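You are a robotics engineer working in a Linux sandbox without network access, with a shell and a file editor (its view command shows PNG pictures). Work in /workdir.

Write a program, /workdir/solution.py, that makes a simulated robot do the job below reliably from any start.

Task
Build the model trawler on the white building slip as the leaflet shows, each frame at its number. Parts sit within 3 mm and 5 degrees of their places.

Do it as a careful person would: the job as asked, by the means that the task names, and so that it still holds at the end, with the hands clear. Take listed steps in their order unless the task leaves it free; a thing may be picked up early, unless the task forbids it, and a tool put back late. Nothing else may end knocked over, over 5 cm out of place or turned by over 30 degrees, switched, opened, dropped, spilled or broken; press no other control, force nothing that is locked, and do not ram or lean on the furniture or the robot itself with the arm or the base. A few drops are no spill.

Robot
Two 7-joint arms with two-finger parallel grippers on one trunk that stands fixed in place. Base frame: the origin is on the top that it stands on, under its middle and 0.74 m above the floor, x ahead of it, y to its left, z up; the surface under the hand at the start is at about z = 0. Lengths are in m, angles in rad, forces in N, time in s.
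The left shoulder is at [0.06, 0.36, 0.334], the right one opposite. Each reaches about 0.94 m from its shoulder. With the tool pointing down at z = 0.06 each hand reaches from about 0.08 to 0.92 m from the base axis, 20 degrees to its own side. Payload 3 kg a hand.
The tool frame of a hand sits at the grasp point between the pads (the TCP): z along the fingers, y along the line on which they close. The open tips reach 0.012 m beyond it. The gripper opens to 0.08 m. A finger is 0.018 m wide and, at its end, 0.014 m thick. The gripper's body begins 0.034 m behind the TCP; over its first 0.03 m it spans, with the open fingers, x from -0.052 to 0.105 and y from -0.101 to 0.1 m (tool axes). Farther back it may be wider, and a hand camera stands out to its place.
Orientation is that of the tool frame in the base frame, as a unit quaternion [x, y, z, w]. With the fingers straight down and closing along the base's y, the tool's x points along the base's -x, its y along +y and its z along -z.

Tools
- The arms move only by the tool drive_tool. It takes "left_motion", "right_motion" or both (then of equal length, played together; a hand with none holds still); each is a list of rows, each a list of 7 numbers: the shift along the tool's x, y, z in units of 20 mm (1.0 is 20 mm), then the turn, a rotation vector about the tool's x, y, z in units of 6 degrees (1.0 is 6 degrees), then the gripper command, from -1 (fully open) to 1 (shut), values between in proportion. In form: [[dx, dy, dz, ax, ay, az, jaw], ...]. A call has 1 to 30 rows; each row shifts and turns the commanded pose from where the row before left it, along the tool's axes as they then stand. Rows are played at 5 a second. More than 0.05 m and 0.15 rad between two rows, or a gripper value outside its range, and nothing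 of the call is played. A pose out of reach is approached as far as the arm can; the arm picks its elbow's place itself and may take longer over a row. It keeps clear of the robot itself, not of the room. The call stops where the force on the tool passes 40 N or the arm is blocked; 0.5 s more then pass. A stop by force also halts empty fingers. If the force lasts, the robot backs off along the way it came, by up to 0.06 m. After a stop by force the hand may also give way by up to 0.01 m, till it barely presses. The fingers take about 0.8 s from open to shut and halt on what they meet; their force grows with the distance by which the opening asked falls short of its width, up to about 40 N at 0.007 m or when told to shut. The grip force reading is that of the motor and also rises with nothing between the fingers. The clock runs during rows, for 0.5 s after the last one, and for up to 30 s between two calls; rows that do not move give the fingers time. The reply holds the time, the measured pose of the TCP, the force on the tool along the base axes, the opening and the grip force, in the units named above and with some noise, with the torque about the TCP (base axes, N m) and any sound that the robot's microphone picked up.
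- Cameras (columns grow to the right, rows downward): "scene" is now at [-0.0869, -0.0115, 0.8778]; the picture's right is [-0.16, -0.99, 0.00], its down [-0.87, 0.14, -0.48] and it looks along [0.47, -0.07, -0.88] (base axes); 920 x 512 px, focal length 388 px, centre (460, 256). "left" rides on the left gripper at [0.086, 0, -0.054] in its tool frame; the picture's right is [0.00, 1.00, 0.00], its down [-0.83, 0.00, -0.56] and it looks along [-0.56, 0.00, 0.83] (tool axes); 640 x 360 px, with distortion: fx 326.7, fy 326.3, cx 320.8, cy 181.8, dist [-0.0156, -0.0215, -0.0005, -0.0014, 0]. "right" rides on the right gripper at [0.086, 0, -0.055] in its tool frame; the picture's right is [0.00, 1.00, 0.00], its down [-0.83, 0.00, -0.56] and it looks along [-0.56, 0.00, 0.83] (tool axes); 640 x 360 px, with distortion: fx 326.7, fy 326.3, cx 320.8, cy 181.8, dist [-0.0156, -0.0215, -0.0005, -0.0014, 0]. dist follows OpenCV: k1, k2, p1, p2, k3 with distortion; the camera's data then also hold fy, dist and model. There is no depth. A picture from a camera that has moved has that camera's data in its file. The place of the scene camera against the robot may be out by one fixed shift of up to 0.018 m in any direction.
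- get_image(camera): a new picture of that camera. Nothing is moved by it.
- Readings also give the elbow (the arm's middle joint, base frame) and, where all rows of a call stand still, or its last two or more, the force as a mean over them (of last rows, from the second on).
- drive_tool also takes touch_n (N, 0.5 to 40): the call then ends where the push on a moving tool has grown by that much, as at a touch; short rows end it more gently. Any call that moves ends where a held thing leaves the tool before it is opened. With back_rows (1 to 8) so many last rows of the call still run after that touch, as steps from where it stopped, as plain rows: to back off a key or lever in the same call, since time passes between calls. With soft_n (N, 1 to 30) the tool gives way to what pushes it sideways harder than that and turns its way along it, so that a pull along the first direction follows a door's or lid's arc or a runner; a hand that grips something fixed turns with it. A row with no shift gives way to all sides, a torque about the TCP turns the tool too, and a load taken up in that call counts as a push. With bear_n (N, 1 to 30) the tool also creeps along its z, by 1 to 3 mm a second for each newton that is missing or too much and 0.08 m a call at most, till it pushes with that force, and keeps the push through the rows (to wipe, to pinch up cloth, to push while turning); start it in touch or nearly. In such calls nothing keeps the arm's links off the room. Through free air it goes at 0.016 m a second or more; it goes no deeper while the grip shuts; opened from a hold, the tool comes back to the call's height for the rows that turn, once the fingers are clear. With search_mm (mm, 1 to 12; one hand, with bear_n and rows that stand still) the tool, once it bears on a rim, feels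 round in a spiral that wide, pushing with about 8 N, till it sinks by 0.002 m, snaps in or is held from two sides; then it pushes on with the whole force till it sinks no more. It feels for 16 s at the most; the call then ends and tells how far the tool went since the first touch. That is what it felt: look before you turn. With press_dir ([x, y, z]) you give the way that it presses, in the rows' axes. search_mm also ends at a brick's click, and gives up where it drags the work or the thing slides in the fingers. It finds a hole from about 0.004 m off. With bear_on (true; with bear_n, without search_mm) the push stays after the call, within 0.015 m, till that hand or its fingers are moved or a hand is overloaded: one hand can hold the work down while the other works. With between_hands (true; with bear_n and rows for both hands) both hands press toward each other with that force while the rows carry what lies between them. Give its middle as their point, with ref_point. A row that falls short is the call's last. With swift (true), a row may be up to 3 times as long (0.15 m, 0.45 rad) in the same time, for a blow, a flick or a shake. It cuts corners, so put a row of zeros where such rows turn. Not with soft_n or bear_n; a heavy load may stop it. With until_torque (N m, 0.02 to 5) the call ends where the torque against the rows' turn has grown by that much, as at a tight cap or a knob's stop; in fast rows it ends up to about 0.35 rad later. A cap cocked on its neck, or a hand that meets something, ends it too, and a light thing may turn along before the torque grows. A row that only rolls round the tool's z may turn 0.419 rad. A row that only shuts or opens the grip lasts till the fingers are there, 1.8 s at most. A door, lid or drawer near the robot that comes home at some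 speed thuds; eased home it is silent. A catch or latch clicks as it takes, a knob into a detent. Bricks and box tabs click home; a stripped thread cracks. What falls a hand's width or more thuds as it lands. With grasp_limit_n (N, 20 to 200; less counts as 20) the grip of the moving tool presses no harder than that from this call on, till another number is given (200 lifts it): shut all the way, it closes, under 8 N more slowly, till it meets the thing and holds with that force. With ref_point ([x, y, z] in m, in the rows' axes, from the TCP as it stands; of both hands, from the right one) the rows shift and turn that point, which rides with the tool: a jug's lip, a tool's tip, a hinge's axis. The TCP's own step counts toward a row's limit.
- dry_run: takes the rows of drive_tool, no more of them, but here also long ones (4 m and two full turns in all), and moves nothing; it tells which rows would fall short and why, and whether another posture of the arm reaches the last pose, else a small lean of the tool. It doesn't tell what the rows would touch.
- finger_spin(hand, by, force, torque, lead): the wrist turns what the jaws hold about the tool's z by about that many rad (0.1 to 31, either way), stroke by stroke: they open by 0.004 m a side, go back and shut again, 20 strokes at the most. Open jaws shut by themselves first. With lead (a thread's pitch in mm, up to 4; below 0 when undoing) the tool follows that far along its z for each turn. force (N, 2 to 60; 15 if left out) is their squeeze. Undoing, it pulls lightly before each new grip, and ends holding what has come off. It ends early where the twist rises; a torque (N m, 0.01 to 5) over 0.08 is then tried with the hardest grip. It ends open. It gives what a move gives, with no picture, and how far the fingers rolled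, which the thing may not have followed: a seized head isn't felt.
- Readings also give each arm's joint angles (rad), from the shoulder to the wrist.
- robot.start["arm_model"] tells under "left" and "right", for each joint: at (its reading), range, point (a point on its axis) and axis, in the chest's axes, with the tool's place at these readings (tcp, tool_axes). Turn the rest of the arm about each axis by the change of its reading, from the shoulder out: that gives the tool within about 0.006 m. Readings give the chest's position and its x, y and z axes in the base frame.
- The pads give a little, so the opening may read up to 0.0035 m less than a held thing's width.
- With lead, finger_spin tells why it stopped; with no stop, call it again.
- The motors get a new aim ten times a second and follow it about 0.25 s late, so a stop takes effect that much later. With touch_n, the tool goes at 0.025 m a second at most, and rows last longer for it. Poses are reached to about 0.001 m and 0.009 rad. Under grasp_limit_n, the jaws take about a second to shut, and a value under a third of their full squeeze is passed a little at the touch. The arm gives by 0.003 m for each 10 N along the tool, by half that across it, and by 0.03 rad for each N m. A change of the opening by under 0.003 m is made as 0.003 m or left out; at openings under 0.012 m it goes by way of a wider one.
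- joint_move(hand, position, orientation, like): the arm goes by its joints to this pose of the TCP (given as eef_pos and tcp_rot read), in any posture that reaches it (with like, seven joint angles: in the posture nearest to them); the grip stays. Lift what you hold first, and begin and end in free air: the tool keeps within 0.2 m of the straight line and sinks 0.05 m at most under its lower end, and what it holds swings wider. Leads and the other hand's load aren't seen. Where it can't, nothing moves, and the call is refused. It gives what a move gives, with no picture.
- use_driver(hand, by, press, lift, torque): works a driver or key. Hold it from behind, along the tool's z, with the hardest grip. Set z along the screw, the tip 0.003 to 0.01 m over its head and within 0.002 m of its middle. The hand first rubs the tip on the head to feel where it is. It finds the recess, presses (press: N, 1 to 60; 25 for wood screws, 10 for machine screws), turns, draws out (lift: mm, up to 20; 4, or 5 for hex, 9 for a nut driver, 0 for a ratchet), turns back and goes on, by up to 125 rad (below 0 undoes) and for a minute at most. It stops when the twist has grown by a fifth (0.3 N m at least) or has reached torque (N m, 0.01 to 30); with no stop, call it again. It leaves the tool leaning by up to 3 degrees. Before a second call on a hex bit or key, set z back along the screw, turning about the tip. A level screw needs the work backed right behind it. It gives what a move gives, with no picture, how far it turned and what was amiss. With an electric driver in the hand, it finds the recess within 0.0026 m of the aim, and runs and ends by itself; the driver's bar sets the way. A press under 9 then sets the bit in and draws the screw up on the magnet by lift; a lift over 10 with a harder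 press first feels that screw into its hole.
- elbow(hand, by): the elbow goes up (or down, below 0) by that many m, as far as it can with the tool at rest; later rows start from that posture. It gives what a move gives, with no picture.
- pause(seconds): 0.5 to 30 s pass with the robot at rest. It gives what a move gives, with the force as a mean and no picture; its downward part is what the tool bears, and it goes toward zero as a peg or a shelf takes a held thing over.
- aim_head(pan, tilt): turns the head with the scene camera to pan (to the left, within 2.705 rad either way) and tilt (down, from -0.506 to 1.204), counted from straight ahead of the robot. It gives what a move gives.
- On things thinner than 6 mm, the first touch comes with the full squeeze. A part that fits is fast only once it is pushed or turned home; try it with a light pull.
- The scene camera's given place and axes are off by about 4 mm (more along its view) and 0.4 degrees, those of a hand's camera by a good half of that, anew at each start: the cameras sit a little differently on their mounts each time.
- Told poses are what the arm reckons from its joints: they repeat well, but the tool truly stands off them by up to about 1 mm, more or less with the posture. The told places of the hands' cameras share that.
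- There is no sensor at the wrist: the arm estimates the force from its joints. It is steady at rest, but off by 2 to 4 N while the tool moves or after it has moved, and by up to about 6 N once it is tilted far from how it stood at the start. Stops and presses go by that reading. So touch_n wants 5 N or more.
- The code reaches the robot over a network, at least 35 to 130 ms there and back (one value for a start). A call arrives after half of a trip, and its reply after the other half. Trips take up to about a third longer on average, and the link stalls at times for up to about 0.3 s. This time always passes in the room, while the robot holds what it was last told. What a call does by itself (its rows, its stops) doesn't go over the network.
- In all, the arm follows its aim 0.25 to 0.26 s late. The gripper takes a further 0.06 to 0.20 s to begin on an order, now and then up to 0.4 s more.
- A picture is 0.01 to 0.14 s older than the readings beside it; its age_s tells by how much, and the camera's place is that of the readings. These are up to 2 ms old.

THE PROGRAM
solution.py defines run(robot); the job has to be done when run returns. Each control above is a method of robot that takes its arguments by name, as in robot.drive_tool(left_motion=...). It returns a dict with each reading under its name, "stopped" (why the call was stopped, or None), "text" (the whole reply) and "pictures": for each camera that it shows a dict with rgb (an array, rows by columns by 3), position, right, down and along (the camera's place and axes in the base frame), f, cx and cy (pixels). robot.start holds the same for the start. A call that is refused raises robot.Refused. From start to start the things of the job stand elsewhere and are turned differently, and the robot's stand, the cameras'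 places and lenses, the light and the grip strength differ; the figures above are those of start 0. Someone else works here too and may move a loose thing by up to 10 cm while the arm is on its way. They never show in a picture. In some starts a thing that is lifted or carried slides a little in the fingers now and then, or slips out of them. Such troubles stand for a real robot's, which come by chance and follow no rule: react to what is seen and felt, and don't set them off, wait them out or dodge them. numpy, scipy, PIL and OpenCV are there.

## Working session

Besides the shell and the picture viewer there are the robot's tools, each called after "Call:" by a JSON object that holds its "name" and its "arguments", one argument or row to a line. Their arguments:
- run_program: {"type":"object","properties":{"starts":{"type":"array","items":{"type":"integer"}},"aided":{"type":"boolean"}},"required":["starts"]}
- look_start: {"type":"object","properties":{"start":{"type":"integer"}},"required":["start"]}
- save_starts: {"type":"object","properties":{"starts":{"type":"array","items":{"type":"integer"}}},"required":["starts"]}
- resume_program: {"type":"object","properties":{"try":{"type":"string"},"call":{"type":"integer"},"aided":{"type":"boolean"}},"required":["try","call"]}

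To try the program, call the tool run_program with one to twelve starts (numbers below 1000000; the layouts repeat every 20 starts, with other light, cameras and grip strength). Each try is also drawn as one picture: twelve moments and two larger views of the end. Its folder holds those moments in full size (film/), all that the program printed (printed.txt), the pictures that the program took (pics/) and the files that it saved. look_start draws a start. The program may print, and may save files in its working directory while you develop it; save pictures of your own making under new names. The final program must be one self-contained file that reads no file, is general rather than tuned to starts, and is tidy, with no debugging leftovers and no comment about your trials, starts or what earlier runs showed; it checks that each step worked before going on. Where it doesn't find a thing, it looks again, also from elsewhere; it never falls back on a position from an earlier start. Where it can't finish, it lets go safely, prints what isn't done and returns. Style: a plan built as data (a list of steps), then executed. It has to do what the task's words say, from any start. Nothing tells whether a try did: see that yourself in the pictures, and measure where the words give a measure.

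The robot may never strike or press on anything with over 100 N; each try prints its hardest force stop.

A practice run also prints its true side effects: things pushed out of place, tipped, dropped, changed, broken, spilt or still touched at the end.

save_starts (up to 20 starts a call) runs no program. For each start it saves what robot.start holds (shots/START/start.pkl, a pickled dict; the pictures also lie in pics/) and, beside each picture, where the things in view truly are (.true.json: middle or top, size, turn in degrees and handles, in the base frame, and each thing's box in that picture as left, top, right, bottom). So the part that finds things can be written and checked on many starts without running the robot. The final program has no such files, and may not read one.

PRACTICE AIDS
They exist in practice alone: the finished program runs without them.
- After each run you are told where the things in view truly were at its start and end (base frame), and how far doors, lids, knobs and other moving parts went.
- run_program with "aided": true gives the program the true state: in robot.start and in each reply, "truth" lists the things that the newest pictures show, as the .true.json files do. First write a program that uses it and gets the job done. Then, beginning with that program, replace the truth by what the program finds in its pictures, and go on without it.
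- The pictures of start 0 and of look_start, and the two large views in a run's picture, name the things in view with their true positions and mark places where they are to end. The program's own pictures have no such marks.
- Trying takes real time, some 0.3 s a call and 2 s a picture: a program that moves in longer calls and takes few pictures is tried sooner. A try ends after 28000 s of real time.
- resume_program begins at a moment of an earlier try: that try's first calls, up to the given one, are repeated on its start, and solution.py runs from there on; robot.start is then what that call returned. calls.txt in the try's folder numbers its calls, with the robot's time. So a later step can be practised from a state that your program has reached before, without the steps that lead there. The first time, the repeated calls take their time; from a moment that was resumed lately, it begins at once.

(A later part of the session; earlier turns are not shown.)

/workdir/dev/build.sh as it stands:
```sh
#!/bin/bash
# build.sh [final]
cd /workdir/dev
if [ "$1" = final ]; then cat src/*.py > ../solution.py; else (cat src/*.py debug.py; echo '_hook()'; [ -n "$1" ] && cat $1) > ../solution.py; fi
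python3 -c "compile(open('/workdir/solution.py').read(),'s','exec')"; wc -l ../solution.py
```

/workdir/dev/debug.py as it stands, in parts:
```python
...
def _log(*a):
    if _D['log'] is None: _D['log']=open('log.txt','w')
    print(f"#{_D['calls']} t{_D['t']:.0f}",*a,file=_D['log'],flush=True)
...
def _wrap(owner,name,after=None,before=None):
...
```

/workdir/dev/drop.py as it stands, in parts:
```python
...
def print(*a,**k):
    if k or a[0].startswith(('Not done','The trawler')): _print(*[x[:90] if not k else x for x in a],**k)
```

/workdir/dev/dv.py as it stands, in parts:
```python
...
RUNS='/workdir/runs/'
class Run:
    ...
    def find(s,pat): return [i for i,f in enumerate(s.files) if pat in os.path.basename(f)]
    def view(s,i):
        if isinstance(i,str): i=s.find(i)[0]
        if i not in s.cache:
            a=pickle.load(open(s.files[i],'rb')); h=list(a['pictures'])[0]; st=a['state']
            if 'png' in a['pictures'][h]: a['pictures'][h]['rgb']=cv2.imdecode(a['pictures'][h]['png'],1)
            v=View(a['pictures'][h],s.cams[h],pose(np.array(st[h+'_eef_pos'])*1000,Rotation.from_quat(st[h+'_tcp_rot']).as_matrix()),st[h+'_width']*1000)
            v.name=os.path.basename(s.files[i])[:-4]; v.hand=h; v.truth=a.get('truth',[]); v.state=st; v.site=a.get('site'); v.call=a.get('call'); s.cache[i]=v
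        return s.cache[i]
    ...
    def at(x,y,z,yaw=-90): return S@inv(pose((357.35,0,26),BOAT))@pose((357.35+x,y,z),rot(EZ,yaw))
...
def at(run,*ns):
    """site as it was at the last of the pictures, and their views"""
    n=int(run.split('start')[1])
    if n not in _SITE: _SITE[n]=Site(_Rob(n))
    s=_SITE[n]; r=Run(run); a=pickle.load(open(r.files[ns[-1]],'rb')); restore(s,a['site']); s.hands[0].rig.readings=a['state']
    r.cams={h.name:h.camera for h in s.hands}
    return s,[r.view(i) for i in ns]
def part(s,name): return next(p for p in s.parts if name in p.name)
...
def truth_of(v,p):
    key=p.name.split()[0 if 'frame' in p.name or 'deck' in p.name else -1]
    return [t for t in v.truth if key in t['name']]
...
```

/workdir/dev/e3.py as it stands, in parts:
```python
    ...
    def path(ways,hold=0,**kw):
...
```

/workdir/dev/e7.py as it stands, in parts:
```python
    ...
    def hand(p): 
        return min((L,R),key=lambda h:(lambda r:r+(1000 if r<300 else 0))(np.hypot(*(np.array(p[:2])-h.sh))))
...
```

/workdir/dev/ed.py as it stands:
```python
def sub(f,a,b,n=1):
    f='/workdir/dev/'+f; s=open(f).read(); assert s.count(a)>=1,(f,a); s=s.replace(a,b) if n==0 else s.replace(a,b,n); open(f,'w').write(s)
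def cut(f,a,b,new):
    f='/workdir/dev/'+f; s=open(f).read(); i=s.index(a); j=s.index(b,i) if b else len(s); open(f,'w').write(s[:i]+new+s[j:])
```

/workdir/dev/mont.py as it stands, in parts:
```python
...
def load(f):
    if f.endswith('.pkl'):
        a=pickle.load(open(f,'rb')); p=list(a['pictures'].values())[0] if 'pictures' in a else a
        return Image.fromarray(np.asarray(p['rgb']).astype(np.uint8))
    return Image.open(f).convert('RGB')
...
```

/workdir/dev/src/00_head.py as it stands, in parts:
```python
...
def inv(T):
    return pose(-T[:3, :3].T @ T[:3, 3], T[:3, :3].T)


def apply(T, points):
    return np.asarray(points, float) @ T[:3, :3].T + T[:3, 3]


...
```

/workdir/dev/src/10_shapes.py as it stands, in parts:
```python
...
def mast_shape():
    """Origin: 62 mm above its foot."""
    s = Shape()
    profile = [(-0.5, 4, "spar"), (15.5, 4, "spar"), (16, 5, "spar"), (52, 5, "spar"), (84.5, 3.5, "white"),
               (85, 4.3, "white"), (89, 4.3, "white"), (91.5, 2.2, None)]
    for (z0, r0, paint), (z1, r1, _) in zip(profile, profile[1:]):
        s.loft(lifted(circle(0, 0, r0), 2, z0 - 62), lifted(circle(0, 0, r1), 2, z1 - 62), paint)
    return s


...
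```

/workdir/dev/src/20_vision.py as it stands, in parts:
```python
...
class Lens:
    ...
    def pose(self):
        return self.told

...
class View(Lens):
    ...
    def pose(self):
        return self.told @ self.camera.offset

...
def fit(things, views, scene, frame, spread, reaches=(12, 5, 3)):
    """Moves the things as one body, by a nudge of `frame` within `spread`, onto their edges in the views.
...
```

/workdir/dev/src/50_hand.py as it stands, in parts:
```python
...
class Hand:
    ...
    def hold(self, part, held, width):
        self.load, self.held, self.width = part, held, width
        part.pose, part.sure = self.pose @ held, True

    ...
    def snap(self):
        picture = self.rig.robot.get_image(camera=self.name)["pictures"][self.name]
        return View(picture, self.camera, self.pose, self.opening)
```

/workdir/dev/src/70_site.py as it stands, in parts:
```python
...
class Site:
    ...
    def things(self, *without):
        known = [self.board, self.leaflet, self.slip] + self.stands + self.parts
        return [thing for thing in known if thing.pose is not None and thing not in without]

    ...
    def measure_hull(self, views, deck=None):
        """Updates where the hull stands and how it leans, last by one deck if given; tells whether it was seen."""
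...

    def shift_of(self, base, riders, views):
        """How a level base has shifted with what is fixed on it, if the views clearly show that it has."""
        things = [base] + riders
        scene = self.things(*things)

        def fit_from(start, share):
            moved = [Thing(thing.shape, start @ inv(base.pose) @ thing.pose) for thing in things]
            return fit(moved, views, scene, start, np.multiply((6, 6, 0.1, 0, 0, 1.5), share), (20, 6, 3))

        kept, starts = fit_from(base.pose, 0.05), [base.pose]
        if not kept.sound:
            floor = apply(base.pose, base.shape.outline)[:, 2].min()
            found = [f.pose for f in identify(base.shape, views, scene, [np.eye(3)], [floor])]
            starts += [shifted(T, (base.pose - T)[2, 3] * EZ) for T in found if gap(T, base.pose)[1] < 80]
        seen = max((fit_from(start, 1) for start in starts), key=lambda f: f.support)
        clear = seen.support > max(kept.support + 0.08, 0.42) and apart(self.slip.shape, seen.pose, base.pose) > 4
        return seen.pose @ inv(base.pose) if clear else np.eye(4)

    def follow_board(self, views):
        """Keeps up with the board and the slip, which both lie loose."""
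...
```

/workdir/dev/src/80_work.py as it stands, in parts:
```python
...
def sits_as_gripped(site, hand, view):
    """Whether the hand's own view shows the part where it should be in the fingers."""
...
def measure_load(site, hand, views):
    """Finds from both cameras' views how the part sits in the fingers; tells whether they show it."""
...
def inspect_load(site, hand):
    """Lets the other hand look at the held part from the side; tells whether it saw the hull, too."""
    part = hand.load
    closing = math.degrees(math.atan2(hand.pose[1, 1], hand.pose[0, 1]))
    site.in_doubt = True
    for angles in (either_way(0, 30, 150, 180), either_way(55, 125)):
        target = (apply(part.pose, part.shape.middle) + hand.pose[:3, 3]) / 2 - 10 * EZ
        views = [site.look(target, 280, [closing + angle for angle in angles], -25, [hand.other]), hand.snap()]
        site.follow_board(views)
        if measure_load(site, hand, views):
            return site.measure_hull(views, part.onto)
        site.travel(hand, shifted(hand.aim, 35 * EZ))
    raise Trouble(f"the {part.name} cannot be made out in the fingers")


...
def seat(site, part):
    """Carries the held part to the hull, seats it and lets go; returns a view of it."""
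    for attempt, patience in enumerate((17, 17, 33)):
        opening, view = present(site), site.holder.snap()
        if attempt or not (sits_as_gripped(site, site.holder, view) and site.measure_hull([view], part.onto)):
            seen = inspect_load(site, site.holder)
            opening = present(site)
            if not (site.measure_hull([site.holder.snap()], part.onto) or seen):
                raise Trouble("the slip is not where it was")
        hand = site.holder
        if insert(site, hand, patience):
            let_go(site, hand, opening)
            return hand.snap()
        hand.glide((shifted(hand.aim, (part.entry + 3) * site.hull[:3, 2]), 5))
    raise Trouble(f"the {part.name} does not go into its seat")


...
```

```bash
cd /workdir/dev && cat debug.py && cat mkres.py
```

```text
# ================= development hooks (not part of the final program)
import pickle as _pk, time as _tm, sys as _sys, traceback as _tb
np.set_printoptions(precision=2,suppress=True,linewidth=200)
_D={'n':0,'calls':0,'log':None,'site':None,'truth':[],'quiet':0,'t':0}
def _log(*a):
    if _D['log'] is None: _D['log']=open('log.txt','w')
    print(f"#{_D['calls']} t{_D['t']:.0f}",*a,file=_D['log'],flush=True)
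def _say(T): return f"{T[:3,3].round(1)} yaw {math.degrees(math.atan2(T[1,0],T[0,0])):.1f} tilt {math.degrees(math.acos(min(1,abs(T[2,2])))):.1f}"
def _fs(f): return f"s{f.support:.2f} m{f.match:.2f} n{f.points}"
def _wrap(owner,name,after=None,before=None):
    f=owner[name] if isinstance(owner,dict) else getattr(owner,name)
    def g(*a,**k):
        if before: before(*a,**k)
        r=f(*a,**k)
        if after: after(r,*a,**k)
        return r
    if isinstance(owner,dict): owner[name]=g
    else: setattr(owner,name,g)
_G=globals()
def _name(shape):
    s=_D['site']
    return next((getattr(t,'name',n) for t,n in [(s.board,'board'),(s.slip,'slip'),(s.leaflet,'leaflet')]+[(p,'') for p in s.parts] if t.shape is shape),'?')
def _state(s):
    return dict(poses=[t.pose for t in (s.board,s.leaflet,s.slip)],hull=s.hull,parts=[{k:v for k,v in vars(p).items() if k in('pose','sure','placed')} for p in s.parts],
        stands=[(next(i for i,p in enumerate(s.parts) if p.stand is t.shape),t.pose) for t in s.stands],
        hands=[dict(offset=h.camera.offset,casts=h.camera.casts[:6],aim=h.aim,asked=h.asked,load=s.parts.index(h.load) if h.load else None,held=h.held,width=h.width) for h in s.hands])
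def _restore(s,d):
    for t,T in zip((s.board,s.leaflet,s.slip),d['poses']): t.pose=T
    s.hull=d['hull']; s.stands=[Thing(s.parts[i].stand,T) for i,T in d['stands']]
    for p,v in zip(s.parts,d['parts']): vars(p).update(v)
    for h,v in zip(s.hands,d['hands']):
        h.camera.offset,h.camera.casts,h.aim,h.asked,h.held,h.width=v['offset'],list(v['casts']),v['aim'],v['asked'],v['held'],v['width']; h.load=None if v['load'] is None else s.parts[v['load']]
def _snap(self):
    a=self.rig.robot.get_image(camera=self.name); _D['calls']+=1; _D['truth']=a.get('truth',[])
    why=[f.name for f in _tb.extract_stack()[:-1] if f.name not in('g','look','look_around','<listcomp>')][-1]
    p=dict(a['pictures'][self.name]); p['png']=cv2.imencode('.png',np.asarray(p.pop('rgb'),np.uint8))[1]
    _pk.dump(dict(pictures={self.name:p},truth=_D['truth'],state={k:v for k,v in self.rig.readings.items() if k not in('pictures','truth')},site=_state(_D['site']),call=_D['calls']),open(f"{_D['n']:03d}_{self.name}_{why}.pkl",'wb'))
    _log('SNAP',_D['n'],self.name,why,_truths()); _D['n']+=1
    return View(a['pictures'][self.name],self.camera,self.pose,self.opening)
def _truths():
    p=_D.get('part'); out=''
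    if p is None or p.pose is None: return out
    for q in dict.fromkeys([p,_D['site'].parts[0]]):
        c=apply(q.pose,q.shape.middle); ts=[t for t in _D['truth'] if q.name.split()[0 if 'frame' in q.name or 'deck' in q.name else -1] in t['name']]
        if ts:
            t=min(ts,key=lambda t:np.linalg.norm(np.array(t['centre'])*1000-c)); out+=f" TRUE {q.name} d{(np.array(t['centre'])*1000-c).round(1)} yaw {t.get('yaw')} tilt {t.get('tilt',0)}"
    return out
def _called(r,rig,control,**k):
    s=[l for l in rig.readings.get('text','').split('\n') if l.startswith('stops so far')]
    if s and s!=_D.get('stops'): _D['stops']=s; _log('!!TROUBLE FORCESTOP in next call',control,s[0],r)
    _D['calls']+=1; _D['t']=rig.readings['time_s']; _D['last']=control[0]+('T' if 'touch_n' in k else 'S' if 'search_mm' in k else '')
def _arr(h,goal,stopped,may): _log(' ',_D['last'],h.name[0],goal[:3,3].round(1),'err',(h.pose-goal)[:3,3].round(1),rotvec((h.pose@inv(goal))[:3,:3]).round(1),'F',h.reading('contact_force'),f'w{h.opening:.1f}',(stopped or '')[20:70])
def _fit(r,things,views,scene,frame,*a,**k):
    if not _D['quiet']: _log('  FIT',_name(things[0].shape) if len(things)==1 else 'hull',_fs(r),'d',r.change,_say(r.pose))
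def _q(*a,**k): _D['quiet']=1; _D['t0']=_tm.process_time()
def _ident(r,shape,*a,**k): _D['quiet']=0; _log('IDENT',_name(shape),f"{_tm.process_time()-_D['t0']:.1f}s",' | '.join(_fs(f)+' '+_say(f.pose) for f in r[:3]))
def _step(title,site,part=None):
    _D['part']=part
    _log('=== STEP',part.name if part else title); _pk.dump(_state(site),open(f"state_{_D['calls']:03d}.pk",'wb'))
def _tr(self,*a): Exception.__init__(self,*a); _log('refused' if 'refused' in a[0] else '!!TROUBLE',*a)
def _hook():
    Hand.snap=_snap; Trouble.__init__=_tr
    _wrap(Rig,'call',_called); _wrap(Hand,'_arrived',before=_arr); _wrap(_G,'fit',_fit); _wrap(_G,'identify',_ident,_q)
    for n in ('install','find_missing','inspect_boat','clear_hands'): _wrap(_G,n,before=lambda *a,n=n:_step(n,*a))
    _wrap(Hand,'grip',lambda r,h,*a:_log('  grip',a,f'{h.opening:.1f}',h.reading('grip_force'),'F',h.reading('contact_force')))
    _wrap(Site,'shift_of',lambda r,s,b,*a:abs(r-np.eye(4)).max()>0 and _log('>> SHIFT',_name(b.shape),(r@b.pose-b.pose)[:2,3].round(1).tolist(),round(rotvec(r[:3,:3])[2],1)))
    _wrap(Site,'__init__',lambda r,s,*a:_D.update(site=s))
    _wrap(_G,'calibrate',lambda r,c,*a:_log('CAL',c.offset[:3,3],_say(r[0]),r[1]))
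    _gs=lambda g:f"at {g.tool[:3,3]} x {g.tool[:3,0]} z {g.tool[:3,2]} w {g.width} cost {g.cost:.2f} {'' if g.askew is None else 'hold skew %.0f'%gap(g.askew,g.tool)[1]} {'grounded'*g.grounded}"
    _wrap(_G,'plan_pick',lambda m,s,p:m and _log('PLAN',p.name,_say(p.pose),m[0].name,_gs(m[1]),'open',m[2]))
    _wrap(_G,'plan_push',lambda m,s,p:_log('>> PUSH',m[0].name[0],m[2].round()[:2].tolist()))
    _wrap(_G,'plan_handovers',lambda m,*a:_log('RELAY',m and (m[0][0],_gs(m[0][2]),m[0][3][:3].ravel())))
    for n in ('insert','is_seated','sits_as_gripped','measure_load','plan_put'): _wrap(_G,n,lambda r,*a,n=n,**k:_log(n.upper(),r))
    _wrap(_G,'fit_load',lambda f,s,h,v,*a:(_D.update(quiet=0),_log('  LOAD',len(v),_fs(f),f'merit {f.merit:.2f} off {h.load.off(f.pose):.1f} d',apply(f.pose,h.load.shape.middle)-apply(h.load.pose,h.load.shape.middle),rotvec((inv(h.pose)@f.pose@inv(h.held))[:3,:3]))),_q)
    for n in ('hand_over','set_down','let_go','inspect_load','right_hull'): _wrap(_G,n,before=lambda s,*a,n=n,**k:(n!='set_down' or s.holder) and _log('>>',n))
"""mkres.py run snap|sCALL [steps] [extra.py]: solution.py that goes on from that picture (or state file)"""
import sys,pickle,glob,base64,os,zlib
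run,n=sys.argv[1:3]; steps=int(sys.argv[3]) if len(sys.argv)>3 else 99
if n[0]=='s': call=int(n[1:]); site=pickle.load(open(f'/workdir/runs/{run}/state_{call:03d}.pk','rb'))
else:
    a=pickle.load(open(glob.glob(f'/workdir/runs/{run}/{int(n):03d}_*.pkl')[0],'rb')); site,call=a['site'],a['call']-1
st=pickle.load(open(f"/workdir/shots/{int(run.split('start')[1])%20}/start.pkl",'rb'))
blob=base64.b64encode(zlib.compress(pickle.dumps((site,{k:st[k] for k in('arm_model','chest position','chest axes')}))))
open('/tmp/res.py','w').write(f'''
import base64,zlib
def run(robot):
    d,st=_pk.loads(zlib.decompress(base64.b64decode({blob!r})))
    for k,v in st.items(): robot.start.setdefault(k,v)
    _D['calls']={call}
    site=Site(robot); _restore(site,d); site.in_doubt=True
    plan=[s for s in make_plan(site)[2:] if not (s.arguments and s.arguments[0].placed)]
    plan.sort(key=lambda s:(s.stage,bool(s.arguments) and s.arguments[0].sure))
    left=carry_out(site,plan[:{steps}])+carry_out(site,[Step(0,"take the hands away",clear_hands)])
    print([s.title for s in left])
'''+(open(sys.argv[4]).read() if len(sys.argv)>4 else ''))
os.system('/workdir/dev/build.sh /tmp/res.py'); print('resume',run,'call',call)
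os.system(f"grep -m1 -A1 '^ *{call}[ :.]' /workdir/runs/{run}/calls.txt | cut -c1-100")
```

```bash
cd /workdir/dev && cat > e9.py <<'E'
from ed import *
sub('src/10_shapes.py','''    profile = [(-0.5, 4, "spar"), (15.5, 4, "spar"), (16, 5, "spar"), (52, 5, "spar"), (84.5, 3.5, "white"),
               (85, 4.3, "white"), (89, 4.3, "white"), (91.5, 2.2, None)]''','''    profile = [(0, 2.3, "spar"), (2.3, 4, "spar"), (15.5, 4, "spar"), (16, 5, "spar"), (51, 5, "spar"),
               (84.2, 3.2, "white"), (84.5, 4.3, "white"), (89.5, 4.3, "white"), (91.5, 2.5, None)]''')
sub('src/70_site.py','''    def shift_of(self, base''','''    def align(self, view):
        """Corrects a view from afar by the slip in it, since an arm stands a little off its told pose."""
        seen = fit([self.slip], [view], self.things(self.slip), view.pose, (0.5, 0.5, 0.3, 0.3, 0.3, 0.1), (10, 4, 3))
        if seen.sound:
            view.told = view.pose @ inv(seen.pose) @ view.told

    def shift_of(self, base''')
sub('src/80_work.py','''        site.follow_board(views)
        if measure_load''','''        site.follow_board(views)
        site.align(views[0])
        if measure_load''')
E
python3 e9.py; export OMP_NUM_THREADS=1 OPENBLAS_NUM_THREADS=1; cat > t7.py <<'E'
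exec(open('dv.py').read())
for run in sorted(glob.glob(RUNS+'03[3-8]_*')):
    run=os.path.basename(run); r=Run(run)
    I=r.find('inspect_load')
    for i in I[::2]:
        out=[]
        for al in (0,1):
            s,vs=at(run,i,i+1); h=s.holder; p=h.load
            if al:
                P=vs[0].pose.copy(); s.align(vs[0]); out.append((apply(vs[0].pose,(0,0,280))-apply(P,(0,0,280)))@P[:3,:2])
            ok=measure_load(s,h,vs); c=apply(p.pose,p.shape.middle)
            ts=truth_of(vs[0],p)+truth_of(vs[1],p); t=min(ts,key=lambda t:np.linalg.norm(np.array(t['centre'])*1000-c))
            out.append((ok,(np.array(t['centre'])*1000-c).round(1)))
        print(run,i,p.name,*out)
E
python3 t7.py | sed 's/array//g'
```

```text
033_start1007 27 frame 4 (True, ([ 0. , -0.7, -0.7])) [ 0.71 -0.23] (True, ([-0. , -0.7, -0.6]))
033_start1011 36 frame 7 (True, ([ 0.6,  0.1, -2. ])) [-0.08  0.02] (True, ([ 0.7,  0.2, -2. ]))
033_start1011 54 aft deck (True, ([0.4, 0.4, 0.5])) [-0.03 -0.02] (True, ([0.4, 0.4, 0.5]))
033_start1011 68 mast (True, ([ 0.3,  0.3, -0.3])) [0.46 0.38] (True, ([ 0.3,  0.3, -0.3]))
033_start1019 15 keel (True, ([ 0.2,  1. , -0.9])) [-0.4   0.27] (True, ([ 0.2,  0.6, -1.2]))
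033_start205 56 wheelhouse (True, ([ 0.3, -1.4, -1.8])) [-0.29 -0.74] (True, ([-0. ,  0.4,  0. ]))
033_start212 15 keel (True, ([-0.3, -1.1,  0.1])) [0.53 1.01] (True, ([-0.1, -0.1, -0.8]))
033_start213 30 frame 5 (True, ([-0.4,  0.9, -1.2])) [0.77 0.05] (True, ([-0.5,  1.2, -1.1]))
033_start213 60 wheelhouse (True, ([-1. , -0.6,  0.2])) [ 0.7  -0.29] (True, ([-1. , -0.7,  0.7]))
033_start216 58 mast (True, ([-0. ,  0.8, -0.3])) [ 0.67 -0.52] (True, ([ 0.1,  2.3, -1.7]))
036_start217 11 mast (True, ([ 0. , -0.2,  0. ])) [ 0.6  -0.68] (True, ([0.3, 1.1, 0.6]))
036_start217 19 mast (True, ([0.8, 0.3, 0.4])) [ 0.57 -0.45] (True, ([0.8, 0.3, 0.4]))
037_start213 15 keel (True, ([0.3, 1.5, 0.6])) [-0.09  0.43] (True, ([0.4, 1.3, 0.3]))
037_start300 58 mast (True, ([-0.1,  1.3, -0.4])) [0.81 0.01] (True, ([-0.1,  1.3, -0.4]))
037_start301 24 frame 3 (True, ([ 1.3,  0.4, -2.1])) [-0.41  0.2 ] (True, ([ 0.6,  0.8, -0.5]))
037_start309 44 starboard stringer (True, ([ 0.3, -1.3, -1.8])) [ 0.67 -0.89] (True, ([-0.1, -1. , -0.9]))
037_start318 15 keel (True, ([-0.1,  0.2,  0.1])) [0.26 0.59] (True, ([-0.1,  0.2,  0.1]))
037_start318 65 wheelhouse (True, ([-0.4, -1.1, -0.1])) [0.65 0.13] (True, ([-0.4, -0.9, -0.1]))
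037_start319 53 fore deck (True, ([-0.4,  0.1, -0.5])) [0.06 0.9 ] (True, ([-0.4,  0.1, -0.5]))
037_start319 64 mast (True, ([0.3, 0.2, 0.6])) [ 0.64 -0.62] (True, ([ 0.2,  1.3, -2.2]))
038_start410 30 frame 5 (True, ([ 0.3, -0.6, -1.2])) [0.02 0.02] (True, ([ 0.3, -0.6, -1. ]))
038_start411 58 mast (True, ([0.3, 0.8, 0.9])) [ 0.87 -0.09] (True, ([ 0.4,  0.5, -2. ]))
038_start414 63 mast (True, ([-0.4, -2. ,  3.3])) [2.92 1.16] (True, ([0.3, 1.2, 0.1]))
038_start416 27 frame 4 (True, ([-0.1,  0.2, -0.3])) [0.49 0.36] (True, ([-0.3,  0.3, -0.6]))
038_start416 86 fore deck (True, ([-0.6,  0.4,  0.5])) [-0.25  0.25] (True, ([-0.6,  0.4,  0.4]))
038_start437 29 frame 3 (True, ([-0.2,  0.2, -0.5])) [-0.11  0.18] (True, ([-0.1,  0.2, -0.5]))
```

```bash
cd /workdir/dev && cat > e9.py <<'E'
from ed import *
cut('src/70_site.py','    def align(','    def shift_of(','''    def align(self, view):
        """Corrects a view from afar by the slip and the hull in it, since an arm stands a little off its told pose."""
        marks = [self.slip] + self.built
        seen = fit(marks, [view], self.things(*marks), view.pose, (0.3, 0.3, 0.3, 0.3, 0.3, 0.1), (10, 4, 3))
        if seen.sound:
            view.told = view.pose @ inv(seen.pose) @ view.told

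''')
sub('src/80_work.py','''        site.align(views[0])
        if measure_load(site, hand, views):
            return site.measure_hull(views, part.onto)
''','''        hull_seen = site.measure_hull(views, part.onto)
        site.align(views[0])
        if measure_load(site, hand, views):
            return hull_seen
''')
sub('t7.py','P=vs[0].pose.copy();','P=vs[0].pose.copy(); out.append(s.measure_hull(vs,p.onto));')
E
python3 e9.py; export OMP_NUM_THREADS=1 OPENBLAS_NUM_THREADS=1; python3 t7.py | sed 's/array//g'
```

```text
033_start1007 27 frame 4 (True, ([ 0. , -0.7, -0.7])) True [-0.06 -0.61] (True, ([-0.1, -0.7, -0.6]))
033_start1011 36 frame 7 (True, ([ 2.6,  0.3, -3.1])) True [-0.29  0.26] (True, ([ 1.2,  0.2, -0.9]))
033_start1011 54 aft deck (True, ([0.4, 0.4, 0.5])) True [-0.14 -0.1 ] (True, ([0.4, 0.4, 0.5]))
033_start1011 68 mast (True, ([ 0.3,  0.3, -0.3])) True [0.13 1.35] (True, ([ 0.3,  0.3, -0.3]))
033_start1019 15 keel (True, ([ 0.3,  1.1, -0.8])) True [-0.39  0.26] (True, ([ 0.2,  0.6, -1.1]))
033_start205 56 wheelhouse (True, ([ 0.3, -1.4, -1.8])) True [ 0.62 -0.23] (True, ([-0. ,  0.4,  0. ]))
033_start212 15 keel (True, ([-0.4, -1.1, -0. ])) True [0.51 1.  ] (True, ([-0.1, -0.1, -0.6]))
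033_start213 30 frame 5 (True, ([-0.4,  0.9, -1.2])) True [0.63 0.02] (True, ([-0.5,  1.1, -0.4]))
033_start213 60 wheelhouse (True, ([-1. , -0.6,  0.1])) True [ 0.28 -0.05] (True, ([-1. , -0.4, -0.1]))
033_start216 58 mast (True, ([-0. ,  0.8, -0.3])) True [0.17 0.72] (True, ([ 0. ,  1.2, -0.7]))
036_start217 11 mast (True, ([0.3, 1.1, 0.6])) True [ 0.05 -0.09] (True, ([0.3, 1.1, 0.6]))
036_start217 19 mast (True, ([0.8, 0.3, 0.4])) True [-0.05  0.2 ] (True, ([0.8, 0.3, 0.4]))
037_start213 15 keel (True, ([0.3, 1.5, 0.6])) True [-0.1   0.43] (True, ([0.4, 1.3, 0.3]))
037_start300 58 mast (True, ([-0.1,  1.3, -0.4])) True [0.33 0.89] (True, ([-0.1,  1.3, -0.4]))
037_start301 24 frame 3 (True, ([ 0.6,  0.8, -0.5])) True [-0.38  0.28] (True, ([ 0.6,  0.8, -0.5]))
037_start309 44 starboard stringer (True, ([-0.1, -1. , -0.9])) True [ 0.35 -0.54] (True, ([-0.1, -1. , -0.9]))
037_start318 15 keel (True, ([-0.1,  0.2,  0.1])) True [0.24 0.59] (True, ([-0.1,  0.2,  0.1]))
037_start318 65 wheelhouse (True, ([-0.4, -1.2, -0.1])) True [0.04 0.42] (True, ([-0.3, -0.8, -0.3]))
037_start319 53 fore deck (True, ([-0.4,  0.1, -0.5])) True [0.16 0.91] (True, ([-0.4,  0.1, -0.5]))
037_start319 64 mast (True, ([0.3, 0.2, 0.6])) True [ 0.43 -0.4 ] (True, ([ 0.2,  0.9, -1.2]))
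038_start410 30 frame 5 (True, ([ 0.3, -0.5, -1.1])) True [-0.14  0.07] (True, ([ 0.3, -0.5, -1.1]))
038_start411 58 mast (True, ([0.3, 0.8, 0.9])) True [-0.3   0.53] (True, ([0.3, 0.8, 0.9]))
038_start414 63 mast (True, ([-0.3, -1.9,  3.2])) True [2.06 2.18] (True, ([0.3, 1.2, 0.1]))
038_start416 27 frame 4 (True, ([ 0.3,  0.2, -0.6])) True [0.19 0.23] (True, ([-0.1,  0.3, -0.7]))
038_start416 86 fore deck (True, ([-0.6,  0.4,  0.5])) True [0. 0.] (True, ([-0.6,  0.4,  0.5]))
038_start437 29 frame 3 (True, ([ 0.1,  0.2, -0.5])) True [0.01 0.01] (True, ([-0. ,  0.3, -0.4]))
```

```bash
cd /workdir/dev && cat > e9.py <<'E'
from ed import *
sub('src/80_work.py','enumerate((17, 17, 33))','enumerate((7, 17, 33))')
E
python3 e9.py; cat > x9.py <<'E'

def _chk(site,hand,opening):
    if not hand.load.sturdy:
        held=hand.held; _log('CHECK',hand.load.name); sits_as_gripped(site,hand,hand.snap()); hand.hold(hand.load,held,hand.width)
_wrap(_G,'let_go',before=_chk)
E
./build.sh x9.py
```

```text
2451 ../solution.py
```

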